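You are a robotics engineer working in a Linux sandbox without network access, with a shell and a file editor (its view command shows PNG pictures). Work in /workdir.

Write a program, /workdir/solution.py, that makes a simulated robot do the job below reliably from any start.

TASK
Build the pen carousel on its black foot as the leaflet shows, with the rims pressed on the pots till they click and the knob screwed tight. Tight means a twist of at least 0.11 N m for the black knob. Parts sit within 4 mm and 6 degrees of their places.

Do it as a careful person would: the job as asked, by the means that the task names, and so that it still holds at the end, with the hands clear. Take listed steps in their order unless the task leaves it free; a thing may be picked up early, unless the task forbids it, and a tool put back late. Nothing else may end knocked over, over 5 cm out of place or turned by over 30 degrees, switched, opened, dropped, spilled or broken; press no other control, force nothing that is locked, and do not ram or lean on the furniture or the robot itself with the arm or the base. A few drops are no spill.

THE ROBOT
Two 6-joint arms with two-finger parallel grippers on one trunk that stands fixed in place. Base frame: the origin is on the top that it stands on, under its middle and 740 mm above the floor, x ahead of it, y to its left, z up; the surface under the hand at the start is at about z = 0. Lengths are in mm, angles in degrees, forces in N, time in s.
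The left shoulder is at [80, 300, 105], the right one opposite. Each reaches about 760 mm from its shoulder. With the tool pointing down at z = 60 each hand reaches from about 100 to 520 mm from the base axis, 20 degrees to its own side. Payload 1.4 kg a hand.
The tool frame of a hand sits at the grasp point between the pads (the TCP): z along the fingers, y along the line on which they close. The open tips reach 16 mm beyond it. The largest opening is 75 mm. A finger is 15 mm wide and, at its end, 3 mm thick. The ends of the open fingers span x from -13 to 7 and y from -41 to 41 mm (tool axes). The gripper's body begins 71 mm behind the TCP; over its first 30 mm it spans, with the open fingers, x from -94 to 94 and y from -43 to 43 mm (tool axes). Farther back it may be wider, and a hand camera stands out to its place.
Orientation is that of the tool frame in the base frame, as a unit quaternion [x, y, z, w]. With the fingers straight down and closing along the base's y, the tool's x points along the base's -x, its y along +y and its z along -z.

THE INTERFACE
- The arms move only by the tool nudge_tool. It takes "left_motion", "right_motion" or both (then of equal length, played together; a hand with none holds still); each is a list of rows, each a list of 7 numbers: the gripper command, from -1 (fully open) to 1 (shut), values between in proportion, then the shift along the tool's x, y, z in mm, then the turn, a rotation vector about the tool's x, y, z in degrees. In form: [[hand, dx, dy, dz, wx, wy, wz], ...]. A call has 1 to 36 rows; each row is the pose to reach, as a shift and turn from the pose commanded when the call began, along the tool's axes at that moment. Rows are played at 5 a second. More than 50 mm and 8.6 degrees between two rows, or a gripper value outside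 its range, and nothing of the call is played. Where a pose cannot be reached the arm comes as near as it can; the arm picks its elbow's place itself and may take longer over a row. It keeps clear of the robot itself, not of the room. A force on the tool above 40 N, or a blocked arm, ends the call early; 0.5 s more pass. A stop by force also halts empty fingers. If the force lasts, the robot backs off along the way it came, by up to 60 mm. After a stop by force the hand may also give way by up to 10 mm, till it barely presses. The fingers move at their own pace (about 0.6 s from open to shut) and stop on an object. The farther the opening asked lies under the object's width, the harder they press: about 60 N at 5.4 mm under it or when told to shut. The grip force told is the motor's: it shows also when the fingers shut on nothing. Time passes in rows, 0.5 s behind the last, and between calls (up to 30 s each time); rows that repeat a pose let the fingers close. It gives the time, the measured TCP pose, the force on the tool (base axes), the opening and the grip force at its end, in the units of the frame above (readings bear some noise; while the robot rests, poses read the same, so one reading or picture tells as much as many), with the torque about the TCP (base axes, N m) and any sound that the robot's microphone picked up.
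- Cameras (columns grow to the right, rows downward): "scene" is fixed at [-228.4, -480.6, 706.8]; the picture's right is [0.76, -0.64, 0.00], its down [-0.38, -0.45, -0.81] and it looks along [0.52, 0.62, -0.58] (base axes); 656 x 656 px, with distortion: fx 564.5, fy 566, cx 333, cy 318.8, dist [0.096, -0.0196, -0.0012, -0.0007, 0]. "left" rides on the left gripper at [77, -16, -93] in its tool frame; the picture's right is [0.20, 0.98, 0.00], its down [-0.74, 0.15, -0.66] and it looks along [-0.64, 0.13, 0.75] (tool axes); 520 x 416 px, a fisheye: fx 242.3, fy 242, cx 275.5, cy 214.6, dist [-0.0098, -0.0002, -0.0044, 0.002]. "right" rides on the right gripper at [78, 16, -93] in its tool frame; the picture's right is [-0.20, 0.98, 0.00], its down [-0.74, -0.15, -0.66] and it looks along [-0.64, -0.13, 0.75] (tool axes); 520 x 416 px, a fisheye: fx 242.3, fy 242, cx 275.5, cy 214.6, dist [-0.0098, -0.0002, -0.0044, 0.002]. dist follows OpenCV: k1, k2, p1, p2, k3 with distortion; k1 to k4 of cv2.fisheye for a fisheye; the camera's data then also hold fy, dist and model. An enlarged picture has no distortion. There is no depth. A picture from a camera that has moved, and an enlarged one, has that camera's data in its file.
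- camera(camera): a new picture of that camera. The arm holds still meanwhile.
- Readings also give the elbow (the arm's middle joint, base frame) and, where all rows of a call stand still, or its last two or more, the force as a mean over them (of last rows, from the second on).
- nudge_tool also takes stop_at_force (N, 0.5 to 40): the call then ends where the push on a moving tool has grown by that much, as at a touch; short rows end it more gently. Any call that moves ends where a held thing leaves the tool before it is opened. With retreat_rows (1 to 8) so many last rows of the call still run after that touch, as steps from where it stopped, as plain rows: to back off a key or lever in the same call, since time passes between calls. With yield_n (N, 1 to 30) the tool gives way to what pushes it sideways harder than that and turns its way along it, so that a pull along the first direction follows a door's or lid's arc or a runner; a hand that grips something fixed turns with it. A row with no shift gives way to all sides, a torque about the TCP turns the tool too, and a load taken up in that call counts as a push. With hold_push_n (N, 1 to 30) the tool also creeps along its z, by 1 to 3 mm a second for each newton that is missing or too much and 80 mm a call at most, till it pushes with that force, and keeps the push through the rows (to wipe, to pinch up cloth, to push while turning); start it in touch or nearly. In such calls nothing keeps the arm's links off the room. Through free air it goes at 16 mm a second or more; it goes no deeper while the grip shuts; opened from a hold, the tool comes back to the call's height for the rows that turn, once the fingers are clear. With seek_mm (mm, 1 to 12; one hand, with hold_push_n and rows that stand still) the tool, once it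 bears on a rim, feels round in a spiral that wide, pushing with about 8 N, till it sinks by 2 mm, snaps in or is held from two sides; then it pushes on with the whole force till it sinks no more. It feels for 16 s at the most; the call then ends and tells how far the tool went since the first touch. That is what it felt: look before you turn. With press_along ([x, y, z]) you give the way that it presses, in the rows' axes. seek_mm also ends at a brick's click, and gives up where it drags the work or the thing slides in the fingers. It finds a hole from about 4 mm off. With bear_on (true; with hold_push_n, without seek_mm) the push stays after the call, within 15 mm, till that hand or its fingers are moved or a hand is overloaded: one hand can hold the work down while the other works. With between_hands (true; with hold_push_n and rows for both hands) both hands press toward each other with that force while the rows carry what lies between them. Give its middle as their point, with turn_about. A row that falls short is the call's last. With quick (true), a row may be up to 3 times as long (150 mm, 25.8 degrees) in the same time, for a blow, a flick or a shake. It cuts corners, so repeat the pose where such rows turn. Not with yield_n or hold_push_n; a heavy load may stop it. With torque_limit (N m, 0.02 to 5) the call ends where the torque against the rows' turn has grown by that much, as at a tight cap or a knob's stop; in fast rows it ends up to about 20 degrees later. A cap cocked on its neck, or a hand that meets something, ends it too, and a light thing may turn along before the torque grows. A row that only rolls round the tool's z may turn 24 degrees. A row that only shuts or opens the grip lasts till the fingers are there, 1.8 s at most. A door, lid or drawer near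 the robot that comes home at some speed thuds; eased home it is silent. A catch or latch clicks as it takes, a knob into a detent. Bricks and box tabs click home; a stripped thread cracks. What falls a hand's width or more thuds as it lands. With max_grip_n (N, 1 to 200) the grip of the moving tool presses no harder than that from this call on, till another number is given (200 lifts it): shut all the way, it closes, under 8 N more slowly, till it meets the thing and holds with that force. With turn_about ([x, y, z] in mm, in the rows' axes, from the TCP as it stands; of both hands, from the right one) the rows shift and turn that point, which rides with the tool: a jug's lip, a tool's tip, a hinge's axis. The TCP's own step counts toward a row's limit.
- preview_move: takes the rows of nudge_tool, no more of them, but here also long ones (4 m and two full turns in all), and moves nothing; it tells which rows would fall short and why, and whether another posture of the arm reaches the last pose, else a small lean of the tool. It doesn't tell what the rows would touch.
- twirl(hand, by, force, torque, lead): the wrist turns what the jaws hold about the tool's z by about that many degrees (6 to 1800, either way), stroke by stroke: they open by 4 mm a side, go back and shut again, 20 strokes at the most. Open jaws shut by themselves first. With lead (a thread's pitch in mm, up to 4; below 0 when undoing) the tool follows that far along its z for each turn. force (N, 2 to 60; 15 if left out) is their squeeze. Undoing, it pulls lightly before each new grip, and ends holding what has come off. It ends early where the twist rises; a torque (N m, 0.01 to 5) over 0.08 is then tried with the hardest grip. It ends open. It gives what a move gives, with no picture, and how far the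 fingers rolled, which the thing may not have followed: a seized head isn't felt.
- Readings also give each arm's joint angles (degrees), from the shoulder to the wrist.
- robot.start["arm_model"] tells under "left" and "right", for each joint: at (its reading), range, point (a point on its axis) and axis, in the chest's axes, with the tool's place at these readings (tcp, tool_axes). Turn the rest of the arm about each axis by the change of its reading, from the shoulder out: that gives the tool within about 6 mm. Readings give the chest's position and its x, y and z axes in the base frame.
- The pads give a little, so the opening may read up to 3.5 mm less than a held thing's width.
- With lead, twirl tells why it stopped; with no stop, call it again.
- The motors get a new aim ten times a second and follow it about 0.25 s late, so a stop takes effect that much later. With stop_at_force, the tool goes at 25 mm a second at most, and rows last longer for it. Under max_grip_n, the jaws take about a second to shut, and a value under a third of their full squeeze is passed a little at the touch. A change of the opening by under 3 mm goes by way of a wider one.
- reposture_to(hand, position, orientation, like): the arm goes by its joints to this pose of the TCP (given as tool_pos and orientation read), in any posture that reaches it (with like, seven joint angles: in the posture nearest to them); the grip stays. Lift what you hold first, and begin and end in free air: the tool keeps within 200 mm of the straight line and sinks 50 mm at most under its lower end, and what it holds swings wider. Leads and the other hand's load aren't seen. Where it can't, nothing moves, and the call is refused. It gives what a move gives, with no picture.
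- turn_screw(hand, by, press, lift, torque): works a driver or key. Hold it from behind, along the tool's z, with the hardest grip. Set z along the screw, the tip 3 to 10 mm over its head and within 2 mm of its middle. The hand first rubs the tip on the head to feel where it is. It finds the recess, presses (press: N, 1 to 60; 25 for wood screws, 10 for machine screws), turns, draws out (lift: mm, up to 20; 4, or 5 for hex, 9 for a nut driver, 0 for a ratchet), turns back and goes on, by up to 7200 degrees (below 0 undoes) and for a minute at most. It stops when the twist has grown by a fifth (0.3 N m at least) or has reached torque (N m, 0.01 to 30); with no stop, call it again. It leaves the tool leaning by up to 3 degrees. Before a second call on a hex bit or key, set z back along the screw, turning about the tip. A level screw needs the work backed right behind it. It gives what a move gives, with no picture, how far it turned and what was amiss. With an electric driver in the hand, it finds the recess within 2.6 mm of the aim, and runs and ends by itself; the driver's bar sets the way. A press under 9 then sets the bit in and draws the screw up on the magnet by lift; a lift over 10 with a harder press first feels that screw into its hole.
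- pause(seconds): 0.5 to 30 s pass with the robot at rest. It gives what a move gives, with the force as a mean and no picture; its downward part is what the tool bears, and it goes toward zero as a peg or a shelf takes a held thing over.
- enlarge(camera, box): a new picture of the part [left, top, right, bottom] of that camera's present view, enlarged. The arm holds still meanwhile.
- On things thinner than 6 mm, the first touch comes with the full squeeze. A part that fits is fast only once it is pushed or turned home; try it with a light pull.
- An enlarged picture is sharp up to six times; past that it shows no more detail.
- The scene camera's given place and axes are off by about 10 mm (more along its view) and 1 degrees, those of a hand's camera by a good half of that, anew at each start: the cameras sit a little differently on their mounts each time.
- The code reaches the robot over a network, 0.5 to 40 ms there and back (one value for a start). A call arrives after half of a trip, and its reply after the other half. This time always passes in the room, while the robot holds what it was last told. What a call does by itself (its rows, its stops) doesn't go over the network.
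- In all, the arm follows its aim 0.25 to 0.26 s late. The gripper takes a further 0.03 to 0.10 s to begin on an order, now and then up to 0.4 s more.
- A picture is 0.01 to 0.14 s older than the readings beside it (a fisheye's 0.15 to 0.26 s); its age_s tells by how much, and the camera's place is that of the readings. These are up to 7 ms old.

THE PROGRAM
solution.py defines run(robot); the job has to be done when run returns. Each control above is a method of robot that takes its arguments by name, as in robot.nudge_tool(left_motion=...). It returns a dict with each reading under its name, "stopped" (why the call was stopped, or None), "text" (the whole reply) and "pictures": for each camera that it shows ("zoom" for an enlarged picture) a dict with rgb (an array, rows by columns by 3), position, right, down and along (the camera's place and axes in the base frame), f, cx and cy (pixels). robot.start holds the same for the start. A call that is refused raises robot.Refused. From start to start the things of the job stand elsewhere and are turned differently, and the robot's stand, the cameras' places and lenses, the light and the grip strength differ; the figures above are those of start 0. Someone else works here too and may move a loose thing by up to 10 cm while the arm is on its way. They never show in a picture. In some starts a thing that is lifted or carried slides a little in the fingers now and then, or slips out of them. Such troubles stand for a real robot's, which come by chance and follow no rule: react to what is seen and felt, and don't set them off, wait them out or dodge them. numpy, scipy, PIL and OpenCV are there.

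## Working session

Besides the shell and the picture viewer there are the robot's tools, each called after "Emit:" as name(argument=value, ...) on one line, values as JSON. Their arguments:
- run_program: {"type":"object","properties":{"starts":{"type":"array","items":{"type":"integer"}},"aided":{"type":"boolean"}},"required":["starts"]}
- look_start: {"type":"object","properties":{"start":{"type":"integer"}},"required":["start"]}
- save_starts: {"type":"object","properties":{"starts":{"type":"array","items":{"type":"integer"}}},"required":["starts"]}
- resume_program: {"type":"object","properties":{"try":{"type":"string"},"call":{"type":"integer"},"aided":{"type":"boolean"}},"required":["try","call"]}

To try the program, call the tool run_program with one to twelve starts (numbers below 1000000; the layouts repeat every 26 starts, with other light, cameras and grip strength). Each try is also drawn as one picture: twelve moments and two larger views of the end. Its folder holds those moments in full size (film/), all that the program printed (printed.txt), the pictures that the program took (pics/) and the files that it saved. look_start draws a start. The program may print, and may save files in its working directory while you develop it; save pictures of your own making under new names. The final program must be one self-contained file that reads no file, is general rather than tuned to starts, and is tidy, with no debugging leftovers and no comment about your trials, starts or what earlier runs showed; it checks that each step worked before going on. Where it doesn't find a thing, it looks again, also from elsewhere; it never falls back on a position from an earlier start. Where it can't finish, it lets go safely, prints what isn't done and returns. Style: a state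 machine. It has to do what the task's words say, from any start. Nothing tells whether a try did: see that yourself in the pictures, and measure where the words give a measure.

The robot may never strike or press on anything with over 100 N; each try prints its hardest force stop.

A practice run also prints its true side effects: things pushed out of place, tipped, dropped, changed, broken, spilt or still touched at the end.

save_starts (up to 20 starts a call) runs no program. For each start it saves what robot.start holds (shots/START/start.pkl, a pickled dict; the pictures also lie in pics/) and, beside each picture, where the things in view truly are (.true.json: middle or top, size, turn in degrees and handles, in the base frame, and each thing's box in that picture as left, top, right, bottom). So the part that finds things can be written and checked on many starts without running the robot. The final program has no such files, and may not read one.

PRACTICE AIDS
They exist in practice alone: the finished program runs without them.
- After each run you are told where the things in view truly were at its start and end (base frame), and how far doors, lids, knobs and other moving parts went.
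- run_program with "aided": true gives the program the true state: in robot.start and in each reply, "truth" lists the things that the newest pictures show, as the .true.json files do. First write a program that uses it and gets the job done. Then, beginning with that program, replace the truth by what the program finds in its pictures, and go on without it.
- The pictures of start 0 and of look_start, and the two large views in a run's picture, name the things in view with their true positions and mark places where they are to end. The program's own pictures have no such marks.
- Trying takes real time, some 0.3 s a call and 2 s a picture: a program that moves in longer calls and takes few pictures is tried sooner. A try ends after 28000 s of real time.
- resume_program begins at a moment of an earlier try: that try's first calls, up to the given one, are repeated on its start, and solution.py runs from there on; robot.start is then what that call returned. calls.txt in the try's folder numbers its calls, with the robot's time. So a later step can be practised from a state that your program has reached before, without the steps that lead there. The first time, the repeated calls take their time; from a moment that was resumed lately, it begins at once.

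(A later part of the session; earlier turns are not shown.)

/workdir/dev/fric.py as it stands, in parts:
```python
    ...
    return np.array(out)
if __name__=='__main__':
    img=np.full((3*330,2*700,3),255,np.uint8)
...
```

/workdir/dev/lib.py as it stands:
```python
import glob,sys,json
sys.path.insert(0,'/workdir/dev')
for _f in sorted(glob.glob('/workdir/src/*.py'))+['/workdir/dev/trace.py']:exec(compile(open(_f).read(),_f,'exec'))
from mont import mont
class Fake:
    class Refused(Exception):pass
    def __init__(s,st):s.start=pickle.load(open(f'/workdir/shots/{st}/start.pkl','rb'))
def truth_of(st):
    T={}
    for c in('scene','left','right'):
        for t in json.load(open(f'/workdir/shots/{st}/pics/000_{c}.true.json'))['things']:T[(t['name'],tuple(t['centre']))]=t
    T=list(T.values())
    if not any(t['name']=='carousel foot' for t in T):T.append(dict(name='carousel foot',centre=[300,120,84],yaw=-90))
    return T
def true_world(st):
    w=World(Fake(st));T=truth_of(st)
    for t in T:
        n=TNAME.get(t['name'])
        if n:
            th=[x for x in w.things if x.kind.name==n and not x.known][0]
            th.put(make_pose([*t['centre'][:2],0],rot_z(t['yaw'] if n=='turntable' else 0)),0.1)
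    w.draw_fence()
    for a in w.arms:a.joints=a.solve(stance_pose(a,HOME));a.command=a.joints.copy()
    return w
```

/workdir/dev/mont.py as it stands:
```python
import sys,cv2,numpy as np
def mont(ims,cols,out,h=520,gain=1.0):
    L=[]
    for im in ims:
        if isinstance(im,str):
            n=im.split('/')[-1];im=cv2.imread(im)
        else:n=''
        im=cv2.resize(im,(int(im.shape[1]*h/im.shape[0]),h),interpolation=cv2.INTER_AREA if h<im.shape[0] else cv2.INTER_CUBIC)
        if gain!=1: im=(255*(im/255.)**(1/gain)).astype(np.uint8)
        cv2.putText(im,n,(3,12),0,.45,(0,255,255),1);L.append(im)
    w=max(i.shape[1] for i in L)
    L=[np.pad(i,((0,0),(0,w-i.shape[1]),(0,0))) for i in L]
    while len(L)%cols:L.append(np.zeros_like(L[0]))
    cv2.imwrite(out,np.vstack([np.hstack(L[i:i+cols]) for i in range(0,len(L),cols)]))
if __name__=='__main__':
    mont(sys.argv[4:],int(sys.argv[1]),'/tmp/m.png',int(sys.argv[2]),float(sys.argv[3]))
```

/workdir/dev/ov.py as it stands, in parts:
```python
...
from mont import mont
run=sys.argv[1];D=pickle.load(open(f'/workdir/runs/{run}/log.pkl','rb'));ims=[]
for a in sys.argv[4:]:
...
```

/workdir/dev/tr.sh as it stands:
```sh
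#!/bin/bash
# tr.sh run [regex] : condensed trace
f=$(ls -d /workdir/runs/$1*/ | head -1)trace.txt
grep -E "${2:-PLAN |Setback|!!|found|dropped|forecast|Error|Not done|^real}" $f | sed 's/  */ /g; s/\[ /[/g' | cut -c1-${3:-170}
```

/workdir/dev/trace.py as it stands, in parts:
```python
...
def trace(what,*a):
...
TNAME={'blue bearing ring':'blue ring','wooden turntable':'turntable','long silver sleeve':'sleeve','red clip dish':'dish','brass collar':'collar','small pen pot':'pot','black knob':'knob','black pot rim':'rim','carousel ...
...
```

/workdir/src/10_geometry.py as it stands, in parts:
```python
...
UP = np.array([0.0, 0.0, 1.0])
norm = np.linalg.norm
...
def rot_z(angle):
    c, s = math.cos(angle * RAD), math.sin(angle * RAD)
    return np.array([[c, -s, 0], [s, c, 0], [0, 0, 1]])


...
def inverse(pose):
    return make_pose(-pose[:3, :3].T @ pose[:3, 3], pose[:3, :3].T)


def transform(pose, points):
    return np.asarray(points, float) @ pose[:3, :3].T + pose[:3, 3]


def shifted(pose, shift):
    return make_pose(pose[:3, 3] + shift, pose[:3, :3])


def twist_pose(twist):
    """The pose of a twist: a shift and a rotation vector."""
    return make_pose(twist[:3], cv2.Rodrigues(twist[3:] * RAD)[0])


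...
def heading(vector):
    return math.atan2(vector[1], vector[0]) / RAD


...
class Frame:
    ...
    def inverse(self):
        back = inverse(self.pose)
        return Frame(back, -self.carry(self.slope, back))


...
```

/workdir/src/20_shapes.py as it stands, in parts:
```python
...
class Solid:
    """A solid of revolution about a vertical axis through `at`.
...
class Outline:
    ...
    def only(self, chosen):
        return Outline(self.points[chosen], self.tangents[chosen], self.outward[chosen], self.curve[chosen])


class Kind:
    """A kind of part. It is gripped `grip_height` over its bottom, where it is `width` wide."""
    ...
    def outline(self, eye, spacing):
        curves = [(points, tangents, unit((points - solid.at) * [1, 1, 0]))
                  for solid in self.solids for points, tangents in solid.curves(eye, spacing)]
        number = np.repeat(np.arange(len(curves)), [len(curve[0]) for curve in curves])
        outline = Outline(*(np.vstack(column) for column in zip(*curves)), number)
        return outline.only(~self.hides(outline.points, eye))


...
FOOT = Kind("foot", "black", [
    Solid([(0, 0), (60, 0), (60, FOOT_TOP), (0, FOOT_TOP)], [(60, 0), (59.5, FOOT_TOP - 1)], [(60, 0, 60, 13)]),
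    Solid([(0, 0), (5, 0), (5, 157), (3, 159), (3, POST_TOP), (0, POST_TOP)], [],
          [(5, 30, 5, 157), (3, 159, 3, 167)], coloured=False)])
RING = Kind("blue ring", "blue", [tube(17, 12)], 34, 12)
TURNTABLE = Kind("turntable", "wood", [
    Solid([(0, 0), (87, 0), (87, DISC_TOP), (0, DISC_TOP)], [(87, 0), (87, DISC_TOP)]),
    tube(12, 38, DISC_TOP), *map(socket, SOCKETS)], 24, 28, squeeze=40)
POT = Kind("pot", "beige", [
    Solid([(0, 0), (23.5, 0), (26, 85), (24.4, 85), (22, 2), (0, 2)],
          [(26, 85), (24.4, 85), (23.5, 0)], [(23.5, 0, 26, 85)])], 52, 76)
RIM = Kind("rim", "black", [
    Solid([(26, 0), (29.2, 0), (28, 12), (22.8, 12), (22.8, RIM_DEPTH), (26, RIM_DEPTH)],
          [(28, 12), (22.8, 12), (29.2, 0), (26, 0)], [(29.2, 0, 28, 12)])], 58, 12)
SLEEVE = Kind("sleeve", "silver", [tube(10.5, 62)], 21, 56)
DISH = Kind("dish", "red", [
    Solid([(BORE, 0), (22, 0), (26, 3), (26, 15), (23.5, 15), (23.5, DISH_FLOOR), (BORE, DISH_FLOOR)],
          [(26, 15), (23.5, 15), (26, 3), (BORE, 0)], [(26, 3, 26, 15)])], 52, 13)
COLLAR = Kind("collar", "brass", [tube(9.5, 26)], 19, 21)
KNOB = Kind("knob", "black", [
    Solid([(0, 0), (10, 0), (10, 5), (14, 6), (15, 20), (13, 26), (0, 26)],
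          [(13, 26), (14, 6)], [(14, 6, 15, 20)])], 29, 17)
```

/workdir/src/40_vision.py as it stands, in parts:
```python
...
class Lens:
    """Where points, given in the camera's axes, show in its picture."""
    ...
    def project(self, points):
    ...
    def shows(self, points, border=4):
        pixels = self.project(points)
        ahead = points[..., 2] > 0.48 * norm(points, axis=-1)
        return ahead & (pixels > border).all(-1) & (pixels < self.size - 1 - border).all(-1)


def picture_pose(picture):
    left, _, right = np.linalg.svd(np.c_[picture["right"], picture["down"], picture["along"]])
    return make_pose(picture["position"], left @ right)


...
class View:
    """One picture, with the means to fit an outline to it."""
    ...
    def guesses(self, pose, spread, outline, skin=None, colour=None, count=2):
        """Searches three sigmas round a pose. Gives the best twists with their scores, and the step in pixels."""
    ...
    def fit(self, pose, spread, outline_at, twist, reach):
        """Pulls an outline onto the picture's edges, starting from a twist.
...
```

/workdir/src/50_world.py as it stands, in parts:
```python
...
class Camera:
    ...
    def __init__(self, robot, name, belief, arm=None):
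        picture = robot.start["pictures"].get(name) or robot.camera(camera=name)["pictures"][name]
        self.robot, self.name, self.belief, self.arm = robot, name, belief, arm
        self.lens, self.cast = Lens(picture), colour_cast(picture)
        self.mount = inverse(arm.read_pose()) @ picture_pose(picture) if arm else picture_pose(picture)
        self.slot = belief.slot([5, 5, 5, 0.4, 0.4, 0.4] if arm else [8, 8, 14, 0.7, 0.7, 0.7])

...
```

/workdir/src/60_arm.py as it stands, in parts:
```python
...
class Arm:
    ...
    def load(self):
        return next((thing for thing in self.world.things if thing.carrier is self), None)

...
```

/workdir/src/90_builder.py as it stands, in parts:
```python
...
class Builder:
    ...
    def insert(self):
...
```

```bash
cd /workdir && tail -25 runs/014_start1/trace.txt | cut -c1-160; dev/tr.sh 014_start0 'PLAN |Setback|down|off |press|!!' 200 | uniq | head -90; tail -60 runs/014_start0/trace.txt | grep -E 'knob|foot|settle|STATE|down|off' | cut -c1-170
```

```text
#9 t=24 STATE PLAN
  #9 t=24 forecast blue ring 6.0 False
  #9 t=24 forecast pot 4.3 False
Traceback (most recent call last):
  File "solution.py", line 2052, in run
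    try:_run(spy)
        ~~~~^^^^^
  File "solution.py", line 1974, in run
    Builder(robot).run()
    ~~~~~~~~~~~~~~~~~~^^
  File "solution.py", line 1740, in run
    state = getattr(self, state.name.lower())()
  File "solution.py", line 1817, in plan
    self.grasp = grasp = next_grasp(world, self.steps, may_clear=self.set_aside < 8)
                         ~~~~~~~~~~^^^^^^^^^^^^^^^^^^^^^^^^^^^^^^^^^^^^^^^^^^^^^^^^^
  File "solution.py", line 1596, in next_grasp
    aside = now.set_aside(mover, worth)
  File "solution.py", line 1545, in set_aside
    for spot in self.free_spots(thing):
                ~~~~~~~~~~~~~~~^^^^^^^
  File "solution.py", line 1533, in free_spots
    inside = -(spots[:, :2] @ self.world.ground[:, :2].T + self.world.ground[:, 2]).max(1) - thing.kind.radius
                              ~~~~~~~~~~~~~~~~~^^^^^^^
TypeError: 'NoneType' object is not subscriptable
real 33 cpu 16 calls 9 t 24.0
 #33 t=56 PLAN blue ring [458.91 322.71] -> [315.48 225.21 15.95] left 35 165 165 68 0.1 2.1
 #50 t=83 down 134.0 [-0.19 -0.59 -0.32] [0.3 -1.1 -0.3]
 #51 t=83 off [1.63 -0.11 -0.97] 0.41441532386146995
 #52 t=87 down 69 [-2.03 1.49 -2.01] [-0.4 -0.1 -1.3]
 #55 t=91 PLAN turntable [323.62 422.32] -> [313.58 222.51 27.9 ] left 35 195 195 40 0.0 1.6
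 #80 t=126 down again 122.0 [-0. 1.05 -3.69] [-0.5 0.3 -1.5]
 #81 t=128 down 122.0 [0.07 -0.28 0.59] [0.3 -0.3 -0.1]
 #82 t=128 off [-0.58 0.54 -0.85] 0.24182064564652336
 #83 t=132 down 41 [0.6 0.84 1.13] [-0.8 -0.2 -1. ]
 #86 t=137 PLAN pot [430.7 166.95] -> [284.91 271.87 33.94] left 30 180 150 0 0.0 0.3
 #110 t=172 down 1 [-0.14 -0.4 -0.57] [-0.1 -1. 0.7]
 #111 t=172 off [-1.68 1.44 0.7 ] 0.3796538805319404
 #114 t=175 PLAN pot [327.55 89.82] -> [285.93 177.95 33.69] right 30 240 240 0 0.0 0.4
 #143 t=218 down 1 [-0.67 0.62 -0.28] [-0.1 2.3 1.1]
 #144 t=218 off [0.45 -1.5 -0.46] 0.7161824218308609
 #147 t=222 PLAN pot [248.41 -53.03] -> [367.73 222.88 33.4 ] left 20 105 180 0 0.0 0.5
 #171 t=259 down 1 [-0.45 -0.24 -0.03] [0.7 0.4 -0.6]
 #172 t=259 off [-1.43 0.27 0.55] 0.614103768095278
 #175 t=262 PLAN rim [364.4 -1.74] -> [284.6 271.31 111.57] left 20 135 150 0 0.0 0.4
 #198 t=296 down 2.0 [0.25 0.05 -0.9 ] [1.4 -0.4 0. ]
 #199 t=296 off [0.32 -0.29 1.12] 0.2722743627346635
 #200 t=297 press 1.5 [1.05 0.43 -1.5 ] [1.2 0.3 0.9]
 #201 t=299 press 3 [1.51 0.74 -0.58] [-0.6 -0.6 2. ]
 !! call 202 None ['heard: snap']
 #202 t=300 press 4.5 [2.23 0.23 0.33] [0.4 0.2 3.1]
 #206 t=304 PLAN rim [154.82 22.31] -> [286.02 174.7 111.16] left 10 105 105 0 0.0 0.5
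 #225 t=333 down 2.0 [-0.64 0.58 -0.53] [-0.6 0.1 0.8]
 #226 t=333 off [0.83 -0.57 0.43] 0.23441682722976473
 #227 t=334 press 1.5 [-0.44 0.23 -1.07] [0.8 -0.7 1.8]
 #228 t=336 press 3 [-0.09 -0.01 -0.57] [0.1 -0.2 3.6]
 !! call 229 None ['heard: snap']
 #229 t=337 press 4.5 [0.29 0.35 0.37] [-0.5 -1.5 4.2]
 #233 t=341 PLAN rim [468.73 7.73] -> [368.98 221.88 110.73] left 25 165 165 0 0.5 1.0
 #259 t=378 down 2.0 [0.06 0.46 0.03] [0.1 0.4 -0.4]
 #260 t=378 off [-0.09 -0.25 0.14] 0.12672164539662123
 #261 t=380 press 1.5 [0.4 0.22 -1.26] [0.8 0.2 2. ]
 !! call 262 None ['heard: snap']
 #262 t=381 press 3 [-0.04 -0.09 0.35] [0.1 0.8 3.9]
 #266 t=385 PLAN sleeve [452.71 427.12] -> [312.52 223.31 66.53] left 40 210 210 0 0.0 3.4
 #293 t=424 down 84.0 [-0.06 0.48 -0.33] [0.3 0.4 -0.2]
 #294 t=424 off [0.37 -0.46 0.44] 0.43430958244804313
 #295 t=428 down 1 [0.07 0.67 -0.19] [0.3 0.7 -0.7]
 #298 t=432 PLAN dish [135.12 136.07] -> [312.96 223.17 128.59] left 25 150 165 0 0.1 1.4
 #322 t=467 down 22.0 [-0.26 0.47 -0.1 ] [1.2 0.1 0.7]
 #323 t=467 off [0.75 -0.58 -0.33] 0.116724772141664
 #324 t=470 down 1 [0.17 0.74 -1.59] [0.2 -0.2 -0.1]
 #327 t=474 PLAN collar [475.8 270.06] -> [312.91 223.07 131.61] left 35 135 165 0 0.6 1.4
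 #350 t=507 down 19.0 [-0.14 0.11 -0.42] [0.8 -1.1 -1.1]
 #351 t=507 off [-0.31 -0.23 0.27] 0.2694514968946063
 #352 t=510 down 1 [0.22 -0.01 -1.4 ] [0.7 -0.6 -0.9]
 #357 t=513 PLAN knob [196.57 294.56] -> [313.25 222.93 157.64] left 25 255 165 0 0.9 1.2
 #382 t=552 down 8.0 [1.16 -0.59 -1.12] [0. 0.4 0.8]
 #383 t=552 off [-1.2 0.38 1.01] 0.44337677379105533
      [374] scene+ knob seen 0.39 sup 0.37 col 0.83 sur 9.7 tw [-0.8 -3.3  1.  -0.5  0.1 -0.1] MISS
      [375] right+ knob seen 0.56 none MISS
      truth knob 296 222 196 tilt 1 yaw 118 z 183 209 err 19.2 1.1 -1.0 lean 0.6 
      truth foot 300 220 84 tilt 0 yaw -90 z 0 168 err 12.9 2.9 0.6 lean 0.1 
     settle 0 [-1.98 -0.31 -7.33] 0.6
     settle 1 [0.24 1.06 1.11] 0.3
     settle 2 [-0.41 -1.03  1.17] 0.6
     settle 3 [-0.02 -0.12  1.33] 0.4
  #378 t=548 settled [-0.02 -0.12  1.33]
      [379] left knob seen 0.88 sup 0.80 col 1.00 sur 0.1 tw [-0.   0.2 -0.   0.1  0.  -0. ] 
      [380] scene+ knob seen 0.38 none MISS
      [381] right+ knob seen 0.57 none MISS
      truth knob 293 221 188 tilt 1 yaw 117 z 175 201 err 20.2 1.1 -1.6 lean 0.3 
      truth foot 300 220 84 tilt 0 yaw -90 z 0 168 err 13.0 2.7 0.6 lean 0.1 
#381 t=548 STATE INSERT
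  #382 t=552 down 8.0 [ 1.16 -0.59 -1.12] [0.  0.4 0.8]
      [383] left knob seen 0.87 sup 0.71 col 1.00 sur 0.1 tw [ 0.1  0.1  0.1 -0.  -0.2 -0.1] 
  #383 t=552 off [-1.2   0.38  1.01] 0.44337677379105533
      truth knob 292 222 181 tilt 1 yaw 118 z 168 194 err 20.0 1.0 -1.4 lean 0.4 
#383 t=552 STATE SCREW
```

```bash
cd /workdir && grep -v '^      \[' runs/014_start1/trace.txt | head -30 | cut -c1-150; grep -E 'knob seen' runs/014_start0/trace.txt | tail -14 | cut -c1-140; python3 dev/ov.py 014_start0 3 450 365:knob 368:knob 373:knob 380:knob 381:knob 360:knob
```

```text
#0 t=0 STATE SURVEY
   fingers left (0.97, array([ 5.5 ,  2.04, -4.44, -0.  , -0.54, -0.06]))
   fingers right (1.0, array([ 1.33, -2.13,  3.99,  0.48,  0.2 ,  0.02]))
  #7 t=8 found rim [ 153.47 -130.14] 1.0
  #7 t=8 found rim [244.77 -96.83] 1.0
  #7 t=8 found rim [ 502.8  -149.38] 0.88
  #7 t=8 found pot [406.89   6.77] 0.87
  #7 t=8 found blue ring [461.1  184.94] 0.86
  #7 t=8 found pot [183.61  92.47] 0.84
  #7 t=8 found foot [324.95 128.36] 0.82
  #7 t=8 found turntable [276.52 322.12] 0.77
  #7 t=8 found pot [499.19  23.93] 0.76
  #7 t=8 found knob [358.12 -93.24] 0.75
  #7 t=8 found dish [479.26 300.12] 0.73
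  #7 t=8 found sleeve [481.34 119.96] 0.61
  #7 t=8 found collar [269.22 -19.32] 0.54
  #7 t=8 travel left [-40.1 175.  245.    0.   35.   -0. ] [13]
   !! call 8 stopped in row 8 (left hand): the arm was blocked (forearm on something outside); the commanded pose is now the measured one ['the left f
   !! call 9 None ['the left forearm leant on something, up to 10 N', 'hardest press of base, trunk or arm so far: 32 N', 'stops so far: 1']
Setback: the left arm was held up on its way
#9 t=24 STATE RECOVER
#9 t=24 STATE PLAN
  #9 t=24 forecast blue ring 6.0 False
  #9 t=24 forecast pot 4.3 False
Traceback (most recent call last):
  File "solution.py", line 2052, in run
    try:_run(spy)
        ~~~~^^^^^
  File "solution.py", line 1974, in run
    Builder(robot).run()
  File "/workdir/dev/ov.py", line 8, in <module>
    im=cv2.imdecode(D['pics'][n],1);im=(255*np.clip(im/np.percentile(im,97),0,1)**.6).astype(np.uint8);S=3;im=cv2.resize(im,None,fx=S,fy=S,interpolation=cv2.INTER_CUBIC);box=None
                    ~~~~~~~~~^^^
KeyError: 365
```

```bash
cd /workdir && grep '!!' runs/014_start1/trace.txt | cut -c1-600; python3 dev/steps.py 014_start1 1 9 | cut -c1-190; python3 - <<'E'
import pickle
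L=pickle.load(open('/workdir/runs/014_start1/log.pkl','rb'))['log']
for n in (0,2,8,9):print(L[n][2]['left_joint angles'],L[n][2]['left_elbow'],L[n][2]['left_tool_pos'])
E
ls runs/014_start1/film; python3 dev/ov.py 014_start0 3 450 366:knob 369:knob 373:knob 374:knob 381:knob 362:knob; cp /tmp/m.png /tmp/k.png
```

```text
   !! call 8 stopped in row 8 (left hand): the arm was blocked (forearm on something outside); the commanded pose is now the measured one ['the left forearm leant on something, up to 35 N', 'hardest press of base, trunk or arm so far: 32 N', 'stops so far: 1', 'stopped in row 8 (left hand): the arm was blocked (forearm on something outside); the commanded pose is now the measured one']
   !! call 9 None ['the left forearm leant on something, up to 10 N', 'hardest press of base, trunk or arm so far: 32 N', 'stops so far: 1']
1 0 dc [ 0.69 25.03 76.73 78.61 89.11  0.9 ] dq [ 0.73 25.04 76.73 78.6  89.09  0.9 ] strain [-0.05 -0.01  0.    0.02  0.02 -0.01]
2 14 dc [ -0.91 -60.75  24.51   0.41   1.09  -1.07] dq [ -1.93 -60.85  24.74   0.39   0.91  -2.1 ] strain [ 0.98  0.08 -0.23  0.03  0.2   1.02]
4 0 dc [0. 0. 0. 0. 0. 0.] dq [ 0.08 -0.01 -0.01 -0.    0.02 -0.01] strain [ 0.9   0.09 -0.22  0.03  0.18  1.03]
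5 0 dc [0. 0. 0. 0. 0. 0.] dq [-0.    0.02 -0.05  0.02 -0.    0.  ] strain [ 0.9   0.07 -0.17  0.01  0.18  1.03]
8 11 dc [40.74  0.14 -0.01  0.01  0.04  0.6 ] dq [31.73  0.12 -0.11 -0.23 -0.33  1.21] strain [ 9.91  0.09 -0.07  0.25  0.55  0.42]
9 0 dc [-9.91 -0.09  0.07 -0.25 -0.55 -0.42] dq [-0.11  0.   -0.   -0.    0.01 -0.  ] strain [ 0.11 -0.    0.    0.   -0.01  0.  ]
[0.7, 25.0, 0.0, 76.7, 78.6, 89.1, 0.9] [192.0, 297.9, 343.9] [398.1, 292.7, 113.1]
[-1.2, -35.8, 0.0, 101.5, 79.0, 90.0, -1.2] [-74.1, 296.9, 318.9] [227.1, 304.4, 253.4]
[30.6, -35.7, 0.0, 101.3, 78.8, 89.7, 0.0] [-55.0, 368.1, 319.0] [204.6, 213.4, 254.3]
[30.5, -35.7, 0.0, 101.3, 78.8, 89.7, 0.0] [-55.0, 368.1, 319.0] [204.8, 213.7, 254.3]
00_0s.png
01_0s.png
02_5s.png
03_5s.png
04_5s.png
05_9s.png
06_9s.png
07_23s.png
08_23s.png
09_23s.png
10_24s.png
11_24s.png
```

View /workdir/runs/014_start1/film.png

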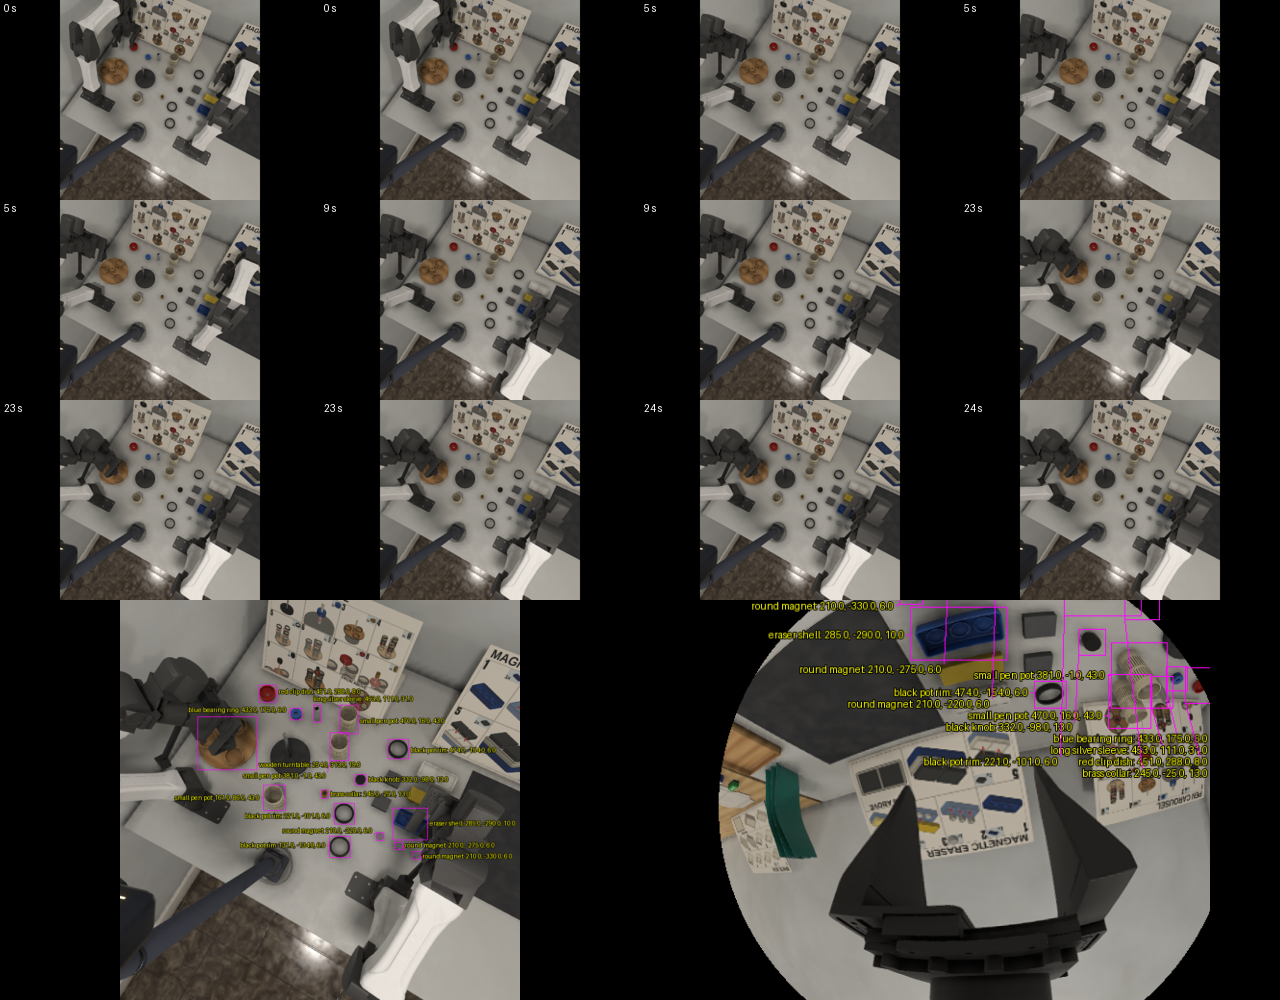

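```bash
cd /workdir && python3 - <<'E'
import sys;sys.path.insert(0,'/workdir/dev')
from lib import *
ims=[]
for st in (0,1,4):
    p=Fake(st).start['pictures']['scene'];im=(255*(p['rgb'][...,::-1]/255.)**.6).astype(np.uint8).copy();L=Lens(p);B=inverse(picture_pose(p))
    for x in range(-200,900,100):
        for y in range(-300,900,100):
            u=L.project(transform(B,[x,y,0])).astype(int);cv2.circle(im,tuple(u),2,(0,0,255),-1)
            if x in(0,400) or y==400:cv2.putText(im,f'{x//100},{y//100}',tuple(u),0,.35,(255,0,0),1)
    ims.append(im)
mont(ims,3,'/tmp/m.png',656)
E
```

```text
(no output)
```

View /tmp/m.png

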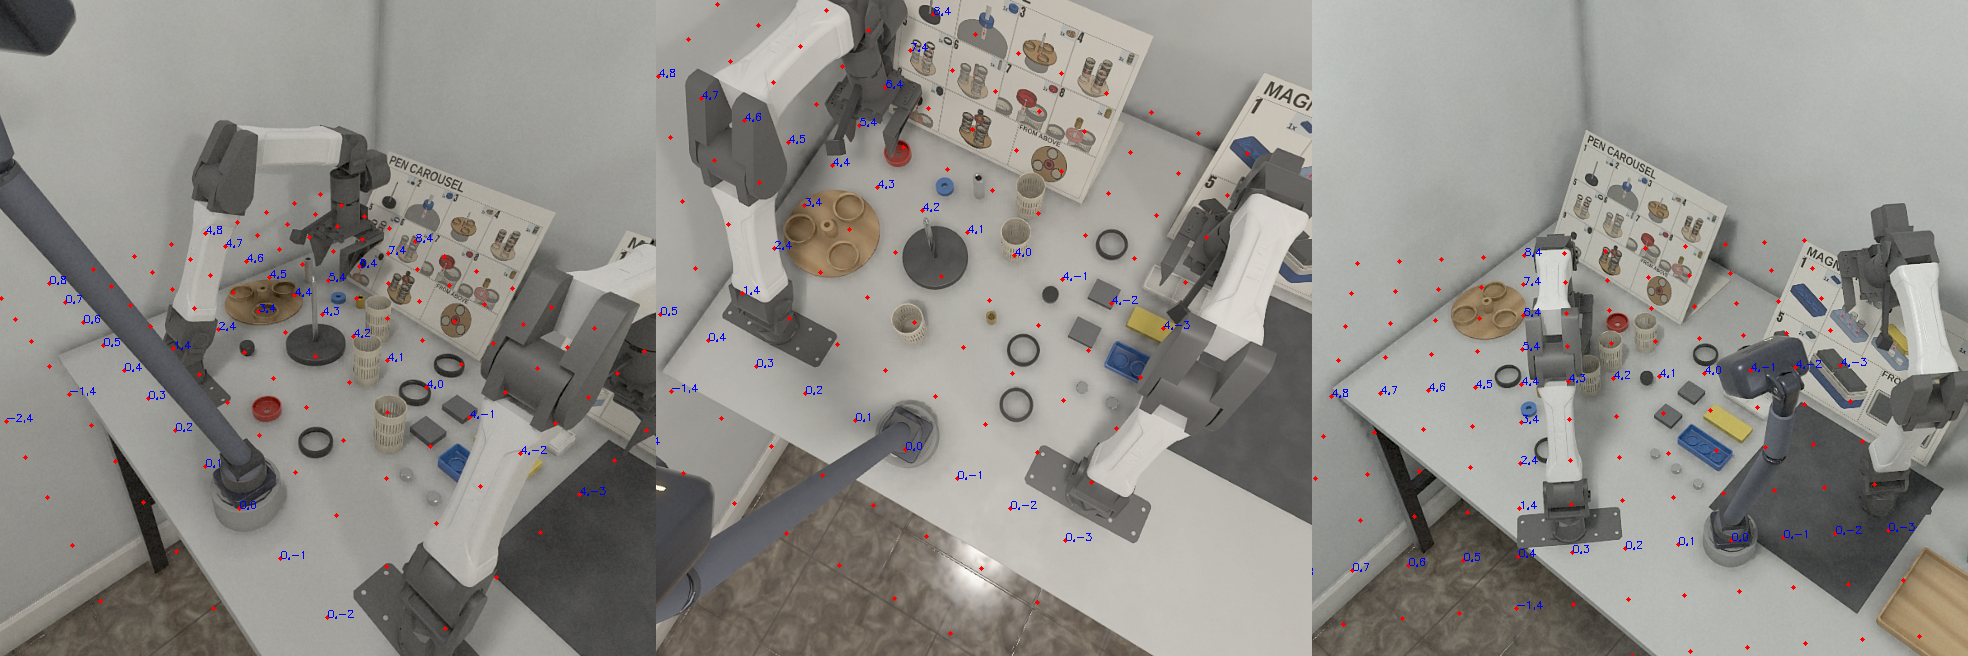

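```bash
cd /workdir && python3 - <<'E'
import sys;sys.path.insert(0,'/workdir/dev')
from lib import *
for st in range(13):
    T=[t for t in truth_of(st) if t['name'] in TNAME];f=[t for t in T if t['name']=='carousel foot'][0]
    print(st,f['centre'][:2],len(T),'ymax',[(TNAME[t['name']],*map(int,t['centre'][:2])) for t in sorted(T,key=lambda t:-t['centre'][1])[:2]],'xmax',[(TNAME[t['name']],*map(int,t['centre'][:2])) for t in sorted(T,key=lambda t:-t['centre'][0])[:2]],'ymin',min(t['centre'][1] for t in T),'xmin',min(t['centre'][0] for t in T))
E
```

```text
0 [300.0, 220.0] 13 ymax [('sleeve', 439, 423), ('turntable', 310, 420)] xmax [('collar', 462, 267), ('rim', 455, 6)] ymin -54.0 xmin 123.0
1 [300, 120] 13 ymax [('turntable', 254, 313), ('dish', 451, 288)] xmax [('rim', 474, -154), ('pot', 470, 16)] ymin -154.0 xmin 131.0
2 [300, 120] 13 ymax [('turntable', 324, 304), ('blue ring', 132, 227)] xmax [('knob', 467, 57), ('pot', 455, -142)] ymin -142.0 xmin 90.0
3 [300.0, 220.0] 13 ymax [('pot', 158, 423), ('turntable', 373, 414)] xmax [('sleeve', 475, 20), ('pot', 460, 109)] ymin -7.0 xmin 74.0
4 [509.0, 297.0] 13 ymax [('turntable', 637, 470), ('rim', 436, 422)] xmax [('turntable', 637, 470), ('sleeve', 601, 339)] ymin -18.0 xmin 235.0
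5 [300, 120] 13 ymax [('turntable', 255, 314), ('pot', 458, 301)] xmax [('rim', 478, -170), ('pot', 458, 301)] ymin -170.0 xmin 47.0
6 [300, 120] 13 ymax [('turntable', 335, 302), ('sleeve', 164, 284)] xmax [('rim', 508, -162), ('pot', 463, 67)] ymin -162.0 xmin 135.0
7 [300, 120] 13 ymax [('turntable', 293, 303), ('collar', 453, 262)] xmax [('dish', 457, 57), ('collar', 453, 262)] ymin -108.0 xmin 142.0
8 [300, 120] 13 ymax [('turntable', 386, 328), ('collar', 214, 245)] xmax [('pot', 544, -144), ('pot', 467, -7)] ymin -144.0 xmin 112.0
9 [300, 120] 13 ymax [('turntable', 221, 299), ('blue ring', 361, 263)] xmax [('collar', 455, -139), ('pot', 420, 107)] ymin -139.0 xmin 75.0
10 [509.0, 297.0] 13 ymax [('turntable', 631, 446), ('pot', 394, 428)] xmax [('collar', 737, 363), ('sleeve', 683, 326)] ymin 60.0 xmin 216.0
11 [300.0, 220.0] 13 ymax [('blue ring', 177, 418), ('turntable', 331, 401)] xmax [('sleeve', 485, 374), ('pot', 449, 142)] ymin -25.0 xmin 117.0
12 [509.0, 297.0] 13 ymax [('pot', 373, 514), ('sleeve', 415, 455)] xmax [('turntable', 663, 427), ('dish', 614, 207)] ymin 51.0 xmin 245.0
```

View /tmp/k.png

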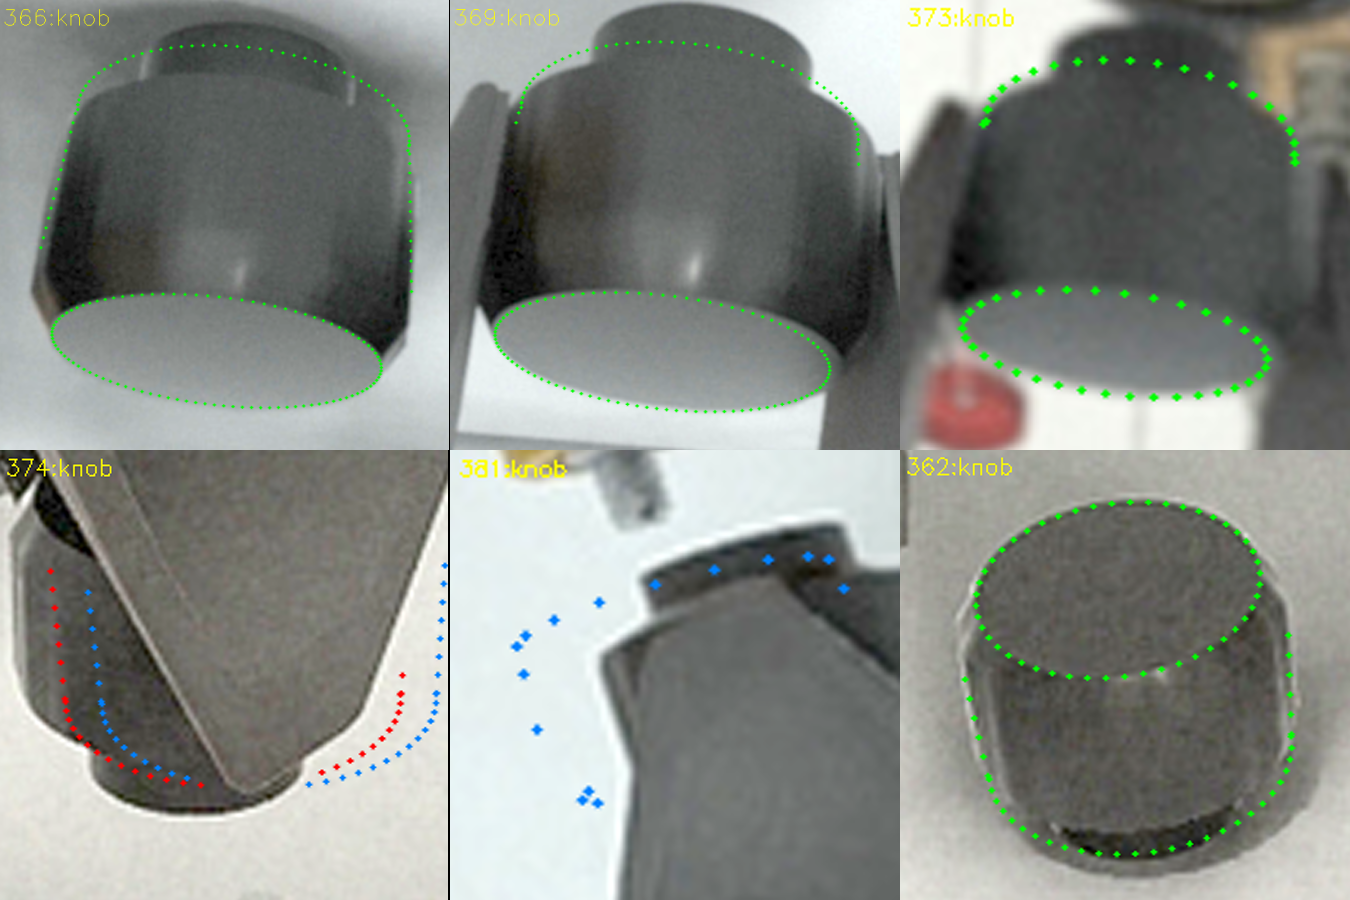

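```bash
cd /workdir && cat > dev/bias.py <<'E'
import sys,re,numpy as np
np.set_printoptions(precision=1,suppress=True)
for run in sys.argv[1:]:
    L=[l for l in open(f'/workdir/runs/{run}/trace.txt') if not l.startswith('      [')]
    for i,l in enumerate(L):
        if 'STATE INSERT' in l:
            T=[x for x in L[:i] if x.startswith('      truth')][-2:]
            e=[np.array(x.split('err')[1].split()[:3],float) for x in T]
            print(run,T[0].split()[1],'vs',T[1].split()[1],e[0]-e[1])
E
python3 dev/bias.py 014_start0; cat > dev/shape.py <<'E'
"""shape.py kind runs... : per-curve size errors from close-ups"""
import sys;sys.path.insert(0,'/workdir/dev')
from lib import *
import types
def recs(run,name,test=lambda r:True):
    D=pickle.load(open(f'/workdir/runs/{run}/log.pkl','rb'))
    for r in D['recs']:
        if r['kind']==name and test(r):
            k,kw,rep=D['log'][r['n']];pic=dict(list(rep['pictures'].values())[0]);pic['rgb']=cv2.imdecode(D['pics'][r['n']],1)[...,::-1]
            r['pix']=norm(r['pose'][:3,3])/pic['f'];r['pic']=pic
            yield r
def view_of(r):return View(r['pic'],types.SimpleNamespace(cast=r['cast']))
def unroll(r,P,rr,zz,az):
    """image of the (radius,height) half plane at azimuth az from the eye"""
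    eye=inverse(P)[:3,3];d=rot_z(heading(eye)+az)[:,0]
    pts=rr[None,:,None]*d+zz[:,None,None]*UP
    px=Lens(r['pic']).project(transform(P,pts)).astype(np.float32)
    return cv2.remap(r['pic']['rgb'][...,::-1].copy(),px[...,0],px[...,1],cv2.INTER_CUBIC)
def draw(r,kind,P,S=450,gamma=.6):
    lens=Lens(r['pic']);o=kind.outline(inverse(P)[:3,3],kind.radius/14);px=lens.project(transform(P,o.points));m=(px.min(0)+px.max(0))/2;h=np.ptp(px,axis=0).max()*.58;k=S/2/h
    im=cv2.warpAffine(r['pic']['rgb'][...,::-1].copy(),np.array([[k,0,S/2-k*m[0]],[0,k,S/2-k*m[1]]]),(S,S),flags=cv2.INTER_CUBIC);im=(255*np.clip(im/np.percentile(im,97),0,1)**gamma).astype(np.uint8)
    for p in (px-m)*k+S/2:cv2.circle(im,tuple(np.round(p*16).astype(int)),14,(0,255,0),-1,cv2.LINE_AA,4)
    cv2.putText(im,f"{r['n']} {r['cam']}",(3,20),0,.6,(0,255,255),1);return im
def refit(r,kind,sigma=(1,1,1,.7,.7,0),P=None):
    v=view_of(r);P=r['pose'] if P is None else P;S=np.diag(np.array(sigma,float))**2
    oa=lambda at:(lambda o:o.only(v.lens.shows(transform(at,o.points))))(kind.outline(inverse(at)[:3,3],max(2.5*r['pix'],kind.radius/16)))
    st,step=v.guesses(P,S,oa(P),count=3)
    m=max(filter(None,[v.fit(P,S,oa,t,1.6*step) for t,_ in st]),key=lambda m:m.support,default=None)
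    return (P@twist_pose(m.twist),m) if m else (P,None)
if __name__=='__main__':
    for kind in [k for k in(FOOT,RING,TURNTABLE,POT,RIM,SLEEVE,DISH,COLLAR,KNOB) if k.name.startswith(tuple(sys.argv[1].split(',')))]:
        for near in(0,1):
            E={};sup=[]
            for run in sys.argv[2:]:
                R=[r for r in recs(run,kind.name,lambda r:r['found'] and (norm(r['pose'][:3,3])<250)==near) if r['pix']<.6]
                for r in sorted(R,key=lambda r:r['pix'])[:12]:
                    P,m=refit(r,kind,(.4,.4,.4,.3,.3,0))
                    if m:
                        sup.append(m.support)
                        for c,e in m.errors.items():E.setdefault(c,[]).append(e)
            names=[c for s in kind.solids for c in [*s.circles,*s.walls]]
            print(kind.name,'near' if near else 'far',len(sup),np.round(np.mean(sup),2))
            for c,e in sorted(E.items()):
                e=np.array(e);print('   ',np.round(names[c],1),'wider %.2f higher %.2f support %.2f'%(np.median(e[:,0]),np.median(e[:,1]),e[:,3].sum()/e[:,2].sum()))
E
python3 dev/shape.py foot,blue,pot,rim,sleeve,dish,collar,knob 014_start0; grep -h -A8 '"black knob"' shots/0/pics/000_scene.true.json | head -c 600
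```

```text
014_start0 blue vs foot [-0.2 -0.5  2. ]
014_start0 turntable vs foot [-0.6 -1.3  2.2]
014_start0 pot vs turntable [ 0.1 -0.3  1. ]
014_start0 pot vs turntable [1.  0.  1.5]
014_start0 pot vs turntable [1.4 0.7 0.3]
014_start0 rim vs pot [ 0.1 -0.2  0.7]
014_start0 rim vs pot [-0.1  0.7  1.3]
014_start0 rim vs pot [-0.2  0.8  1.6]
014_start0 sleeve vs foot [-0.2 -0.3  1.1]
014_start0 dish vs foot [ 0.  -0.2  0.1]
014_start0 collar vs foot [-0.1 -0.2  0.6]
014_start0 knob vs foot [ 7.2 -1.6 -2.2]
foot far 10 0.47
    [60  0] wider -0.02 higher 0.04 support 0.56
    [59.5 15. ] wider 0.01 higher -0.03 support 0.18
    [60  0 60 13] wider 0.00 higher 0.00 support 0.23
    [  5  30   5 157] wider 0.06 higher -0.00 support 0.56
    [  3 159   3 167] wider -0.01 higher 0.00 support 0.65
foot near 0 nan
blue ring far 3 0.75
    [16.9 11.8] wider 0.29 higher -0.19 support 0.69
    [16.9  0.2] wider 0.05 higher 0.21 support 1.00
    [ 5.4 10.8] wider 0.09 higher 0.02 support 0.26
    [17.  0. 17. 12.] wider 0.04 higher 0.00 support 0.98
blue ring near 5 0.82
    [16.9 11.8] wider -0.22 higher 0.17 support 0.89
    [16.9  0.2] wider 0.04 higher -0.16 support 0.87
    [ 5.4 10.8] wider -0.01 higher -0.04 support 0.51
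    [17.  0. 17. 12.] wider 0.08 higher -0.00 support 0.62
pot far 12 0.75
    [26 85] wider -0.00 higher -0.00 support 0.71
    [24.4 85. ] wider 0.08 higher -0.03 support 0.71
    [23.5  0. ] wider -0.02 higher 0.04 support 0.34
    [23.5  0.  26.  85. ] wider 0.11 higher -0.01 support 0.91
pot near 7 0.78
    [26 85] wider -0.08 higher -0.01 support 0.66
    [24.4 85. ] wider 0.15 higher -0.11 support 0.79
    [23.5  0. ] wider 0.07 higher 0.10 support 0.94
    [23.5  0.  26.  85. ] wider 0.08 higher -0.00 support 0.78
rim far 12 0.6
    [28 12] wider 0.06 higher -0.09 support 0.61
    [22.8 12. ] wider 0.50 higher -0.14 support 0.58
    [29.2  0. ] wider -0.24 higher 0.10 support 0.81
    [26  0] wider 0.05 higher 0.08 support 0.21
    [29.2  0.  28.  12. ] wider 0.05 higher 0.01 support 0.69
rim near 12 0.69
    [28 12] wider -0.03 higher -0.22 support 0.84
    [22.8 12. ] wider 0.17 higher 0.09 support 0.66
    [29.2  0. ] wider -0.19 higher 0.01 support 0.82
    [26  0] wider 0.10 higher 0.12 support 0.52
    [29.2  0.  28.  12. ] wider 0.07 higher 0.01 support 0.66
sleeve far 12 0.61
    [10.4 61.8] wider 0.08 higher -0.03 support 0.44
    [10.4  0.2] wider 0.03 higher 0.00 support 0.50
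    [ 5.4 60.8] wider 0.03 higher 0.01 support 0.51
    [10.5  0.  10.5 62. ] wider -0.00 higher 0.00 support 0.71
sleeve near 5 0.7
    [10.4 61.8] wider -0.06 higher -0.04 support 0.59
    [10.4  0.2] wider -0.04 higher 0.01 support 0.83
    [ 5.4 60.8] wider 0.00 higher 0.01 support 0.79
    [10.5  0.  10.5 62. ] wider -0.07 higher 0.00 support 0.76
dish far 9 0.79
    [26 15] wider 0.11 higher 0.06 support 0.81
    [23.5 15. ] wider -0.01 higher 0.07 support 0.81
    [26  3] wider 0.13 higher -0.14 support 0.81
    [5.4 0. ] wider 0.00 higher 0.01 support 0.09
    [26  3 26 15] wider 0.15 higher -0.00 support 0.94
dish near 8 0.83
    [26 15] wider -0.02 higher -0.13 support 0.79
    [23.5 15. ] wider 0.01 higher 0.31 support 0.84
    [26  3] wider -0.03 higher -0.11 support 0.85
    [5.4 0. ] wider 0.02 higher 0.05 support 0.39
    [26  3 26 15] wider 0.05 higher -0.00 support 0.73
collar far 12 0.84
    [ 9.4 25.8] wider 0.07 higher -0.08 support 0.80
    [9.4 0.2] wider -0.05 higher -0.07 support 0.86
    [ 5.4 24.8] wider 0.05 higher 0.15 support 0.77
    [ 9.5  0.   9.5 26. ] wider -0.18 higher 0.00 support 0.93
collar near 6 0.71
    [ 9.4 25.8] wider -0.15 higher 0.16 support 0.68
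    [9.4 0.2] wider -0.02 higher -0.01 support 0.92
    [ 5.4 24.8] wider -0.02 higher -0.13 support 0.70
    [ 9.5  0.   9.5 26. ] wider -0.11 higher -0.00 support 0.68
knob far 12 0.63
    [13 26] wider 0.05 higher 0.21 support 0.74
    [14  6] wider 0.06 higher -0.22 support 0.38
    [14  6 15 20] wider 0.08 higher -0.01 support 0.89
knob near 5 0.69
    [13 26] wider 0.22 higher -0.26 support 0.81
    [14  6] wider -0.03 higher 0.25 support 0.40
    [14  6 15 20] wider 0.04 higher -0.01 support 0.70
{"time_s": 0.0, "things": [{"name": "blue bearing ring", "centre": [442.0, 318.0, 6.0], "size": [34.0, 34.0, 12.0], "yaw": -170.0, "tilt": 0, "foot_top_z": [0.0, 12.0], "box": [331, 291, 346, 304]}, {"name": "wooden turntable", "centre": [310.0, 420.0, 19.0], "size": [174.0, 174.0, 38.0], "yaw": -90.0, "tilt": 0, "foot_top_z": [0.0, 38.0], "box": [225, 279, 303, 325]}, {"name": "long silver sleeve", "centre": [439.0, 423.0, 31.0], "size": [21.0, 21.0, 62.0], "yaw": -17.0, "tilt": 0, "foot_top_z": [0.0, 62.0], "box": [303, 257, 313, 284]}, {"name": "red clip dish", "centre": [123.0, 133.0, 8.0]
numpy/_core/fromnumeric.py:3860: RuntimeWarning: Mean of empty slice.
  return _methods._mean(a, axis=axis, dtype=dtype,
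numpy/_core/_methods.py:144: RuntimeWarning: invalid value encountered in scalar divide
  ret = ret.dtype.type(ret / rcount)
```

```bash
cd /workdir && python3 - <<'E'
import sys;sys.path.insert(0,'/workdir/dev')
from shape import *
print([t['size'] for t in truth_of(0) if 'knob' in t['name']])
K=Kind("knob", "black", [Solid([(0, 0), (9, 0), (9, 6), (14.5, 6), (14.5, 23), (12.3, 26), (0, 26)],[(12.3, 26), (14.3, 6),(9,0)], [(14.7, 6, 14.7, 22),(9,0,9,6)])], 29, 17)
ims=[]
R=list(recs('014_start0','knob'))
print([(r['n'],r['cam'],round(r['pix'],2)) for r in R if r['pix']<.5])
for r in R:
    if r['n'] in(366,369,362,375,374,349):
        P=r['prior'] if r['n'] in(369,374,375) else r['pose']
        if r['n'] in(374,375):P=inverse(r['campose'])@shifted(r['campose']@P,[-6.3,1.8,1.6])
        P2,m=refit(r,K,(1.5,1.5,1.5,1,1,0),P);print(r['n'],m.support,(r['campose']@P2-r['campose']@P)[:3,3],{c:np.round(e[:2],2) for c,e in m.errors.items()})
        ims.append(draw(r,K,P2,gamma=.5))
mont(ims,3,'/tmp/m.png',450)
E
```

```text
[[30.0, 30.0, 26.0]]
[(48, 'scene', np.float64(0.39)), (71, 'scene', np.float64(0.48)), (78, 'scene', np.float64(0.47)), (192, 'scene', np.float64(0.34)), (196, 'scene', np.float64(0.34)), (284, 'scene', np.float64(0.46)), (291, 'scene', np.float64(0.44)), (314, 'scene', np.float64(0.4)), (320, 'scene', np.float64(0.39)), (331, 'scene', np.float64(0.44)), (343, 'scene', np.float64(0.4)), (362, 'scene', np.float64(0.42)), (366, 'left', np.float64(0.2)), (369, 'left', np.float64(0.21)), (374, 'scene', np.float64(0.37)), (380, 'scene', np.float64(0.36))]
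349 0.6041666666666666 [ 0.16 -0.25  0.  ] {0: array([0.52, 0.02]), 1: array([-0.02,  0.01]), 2: array([-0.19, -0.03]), 3: array([0.12, 0.  ])}
362 0.7039473684210527 [ 0.01 -0.04  0.65] {0: array([0.51, 0.02]), 1: array([ 0.27, -0.29]), 2: array([-0.21,  0.28]), 3: array([-0.09,  0.  ])}
366 0.6470588235294118 [-0.32 -3.4   1.22] {0: array([0.35, 0.09]), 1: array([-0.04, -0.11]), 2: array([0.01, 0.04]), 3: array([-0.13,  0.  ])}
369 0.6190476190476191 [-0.4  -0.4   0.93] {0: array([ 0.4 , -0.28]), 1: array([0., 0.]), 2: array([-0.03,  0.29]), 3: array([-0.03, -0.  ])}
374 0.40106951871657753 [0.11 0.44 0.58] {0: array([-0.12,  0.02]), 1: array([-0.12,  0.45]), 2: array([ 0.07, -0.47]), 3: array([-0.03,  0.  ])}
375 0.4107142857142857 [-0.36  0.38  0.86] {0: array([-0.15,  0.09]), 1: array([-0.04, -0.01]), 2: array([-0.21, -0.06]), 3: array([ 0.06, -0.  ]), 4: array([-0.12,  0.  ])}
```

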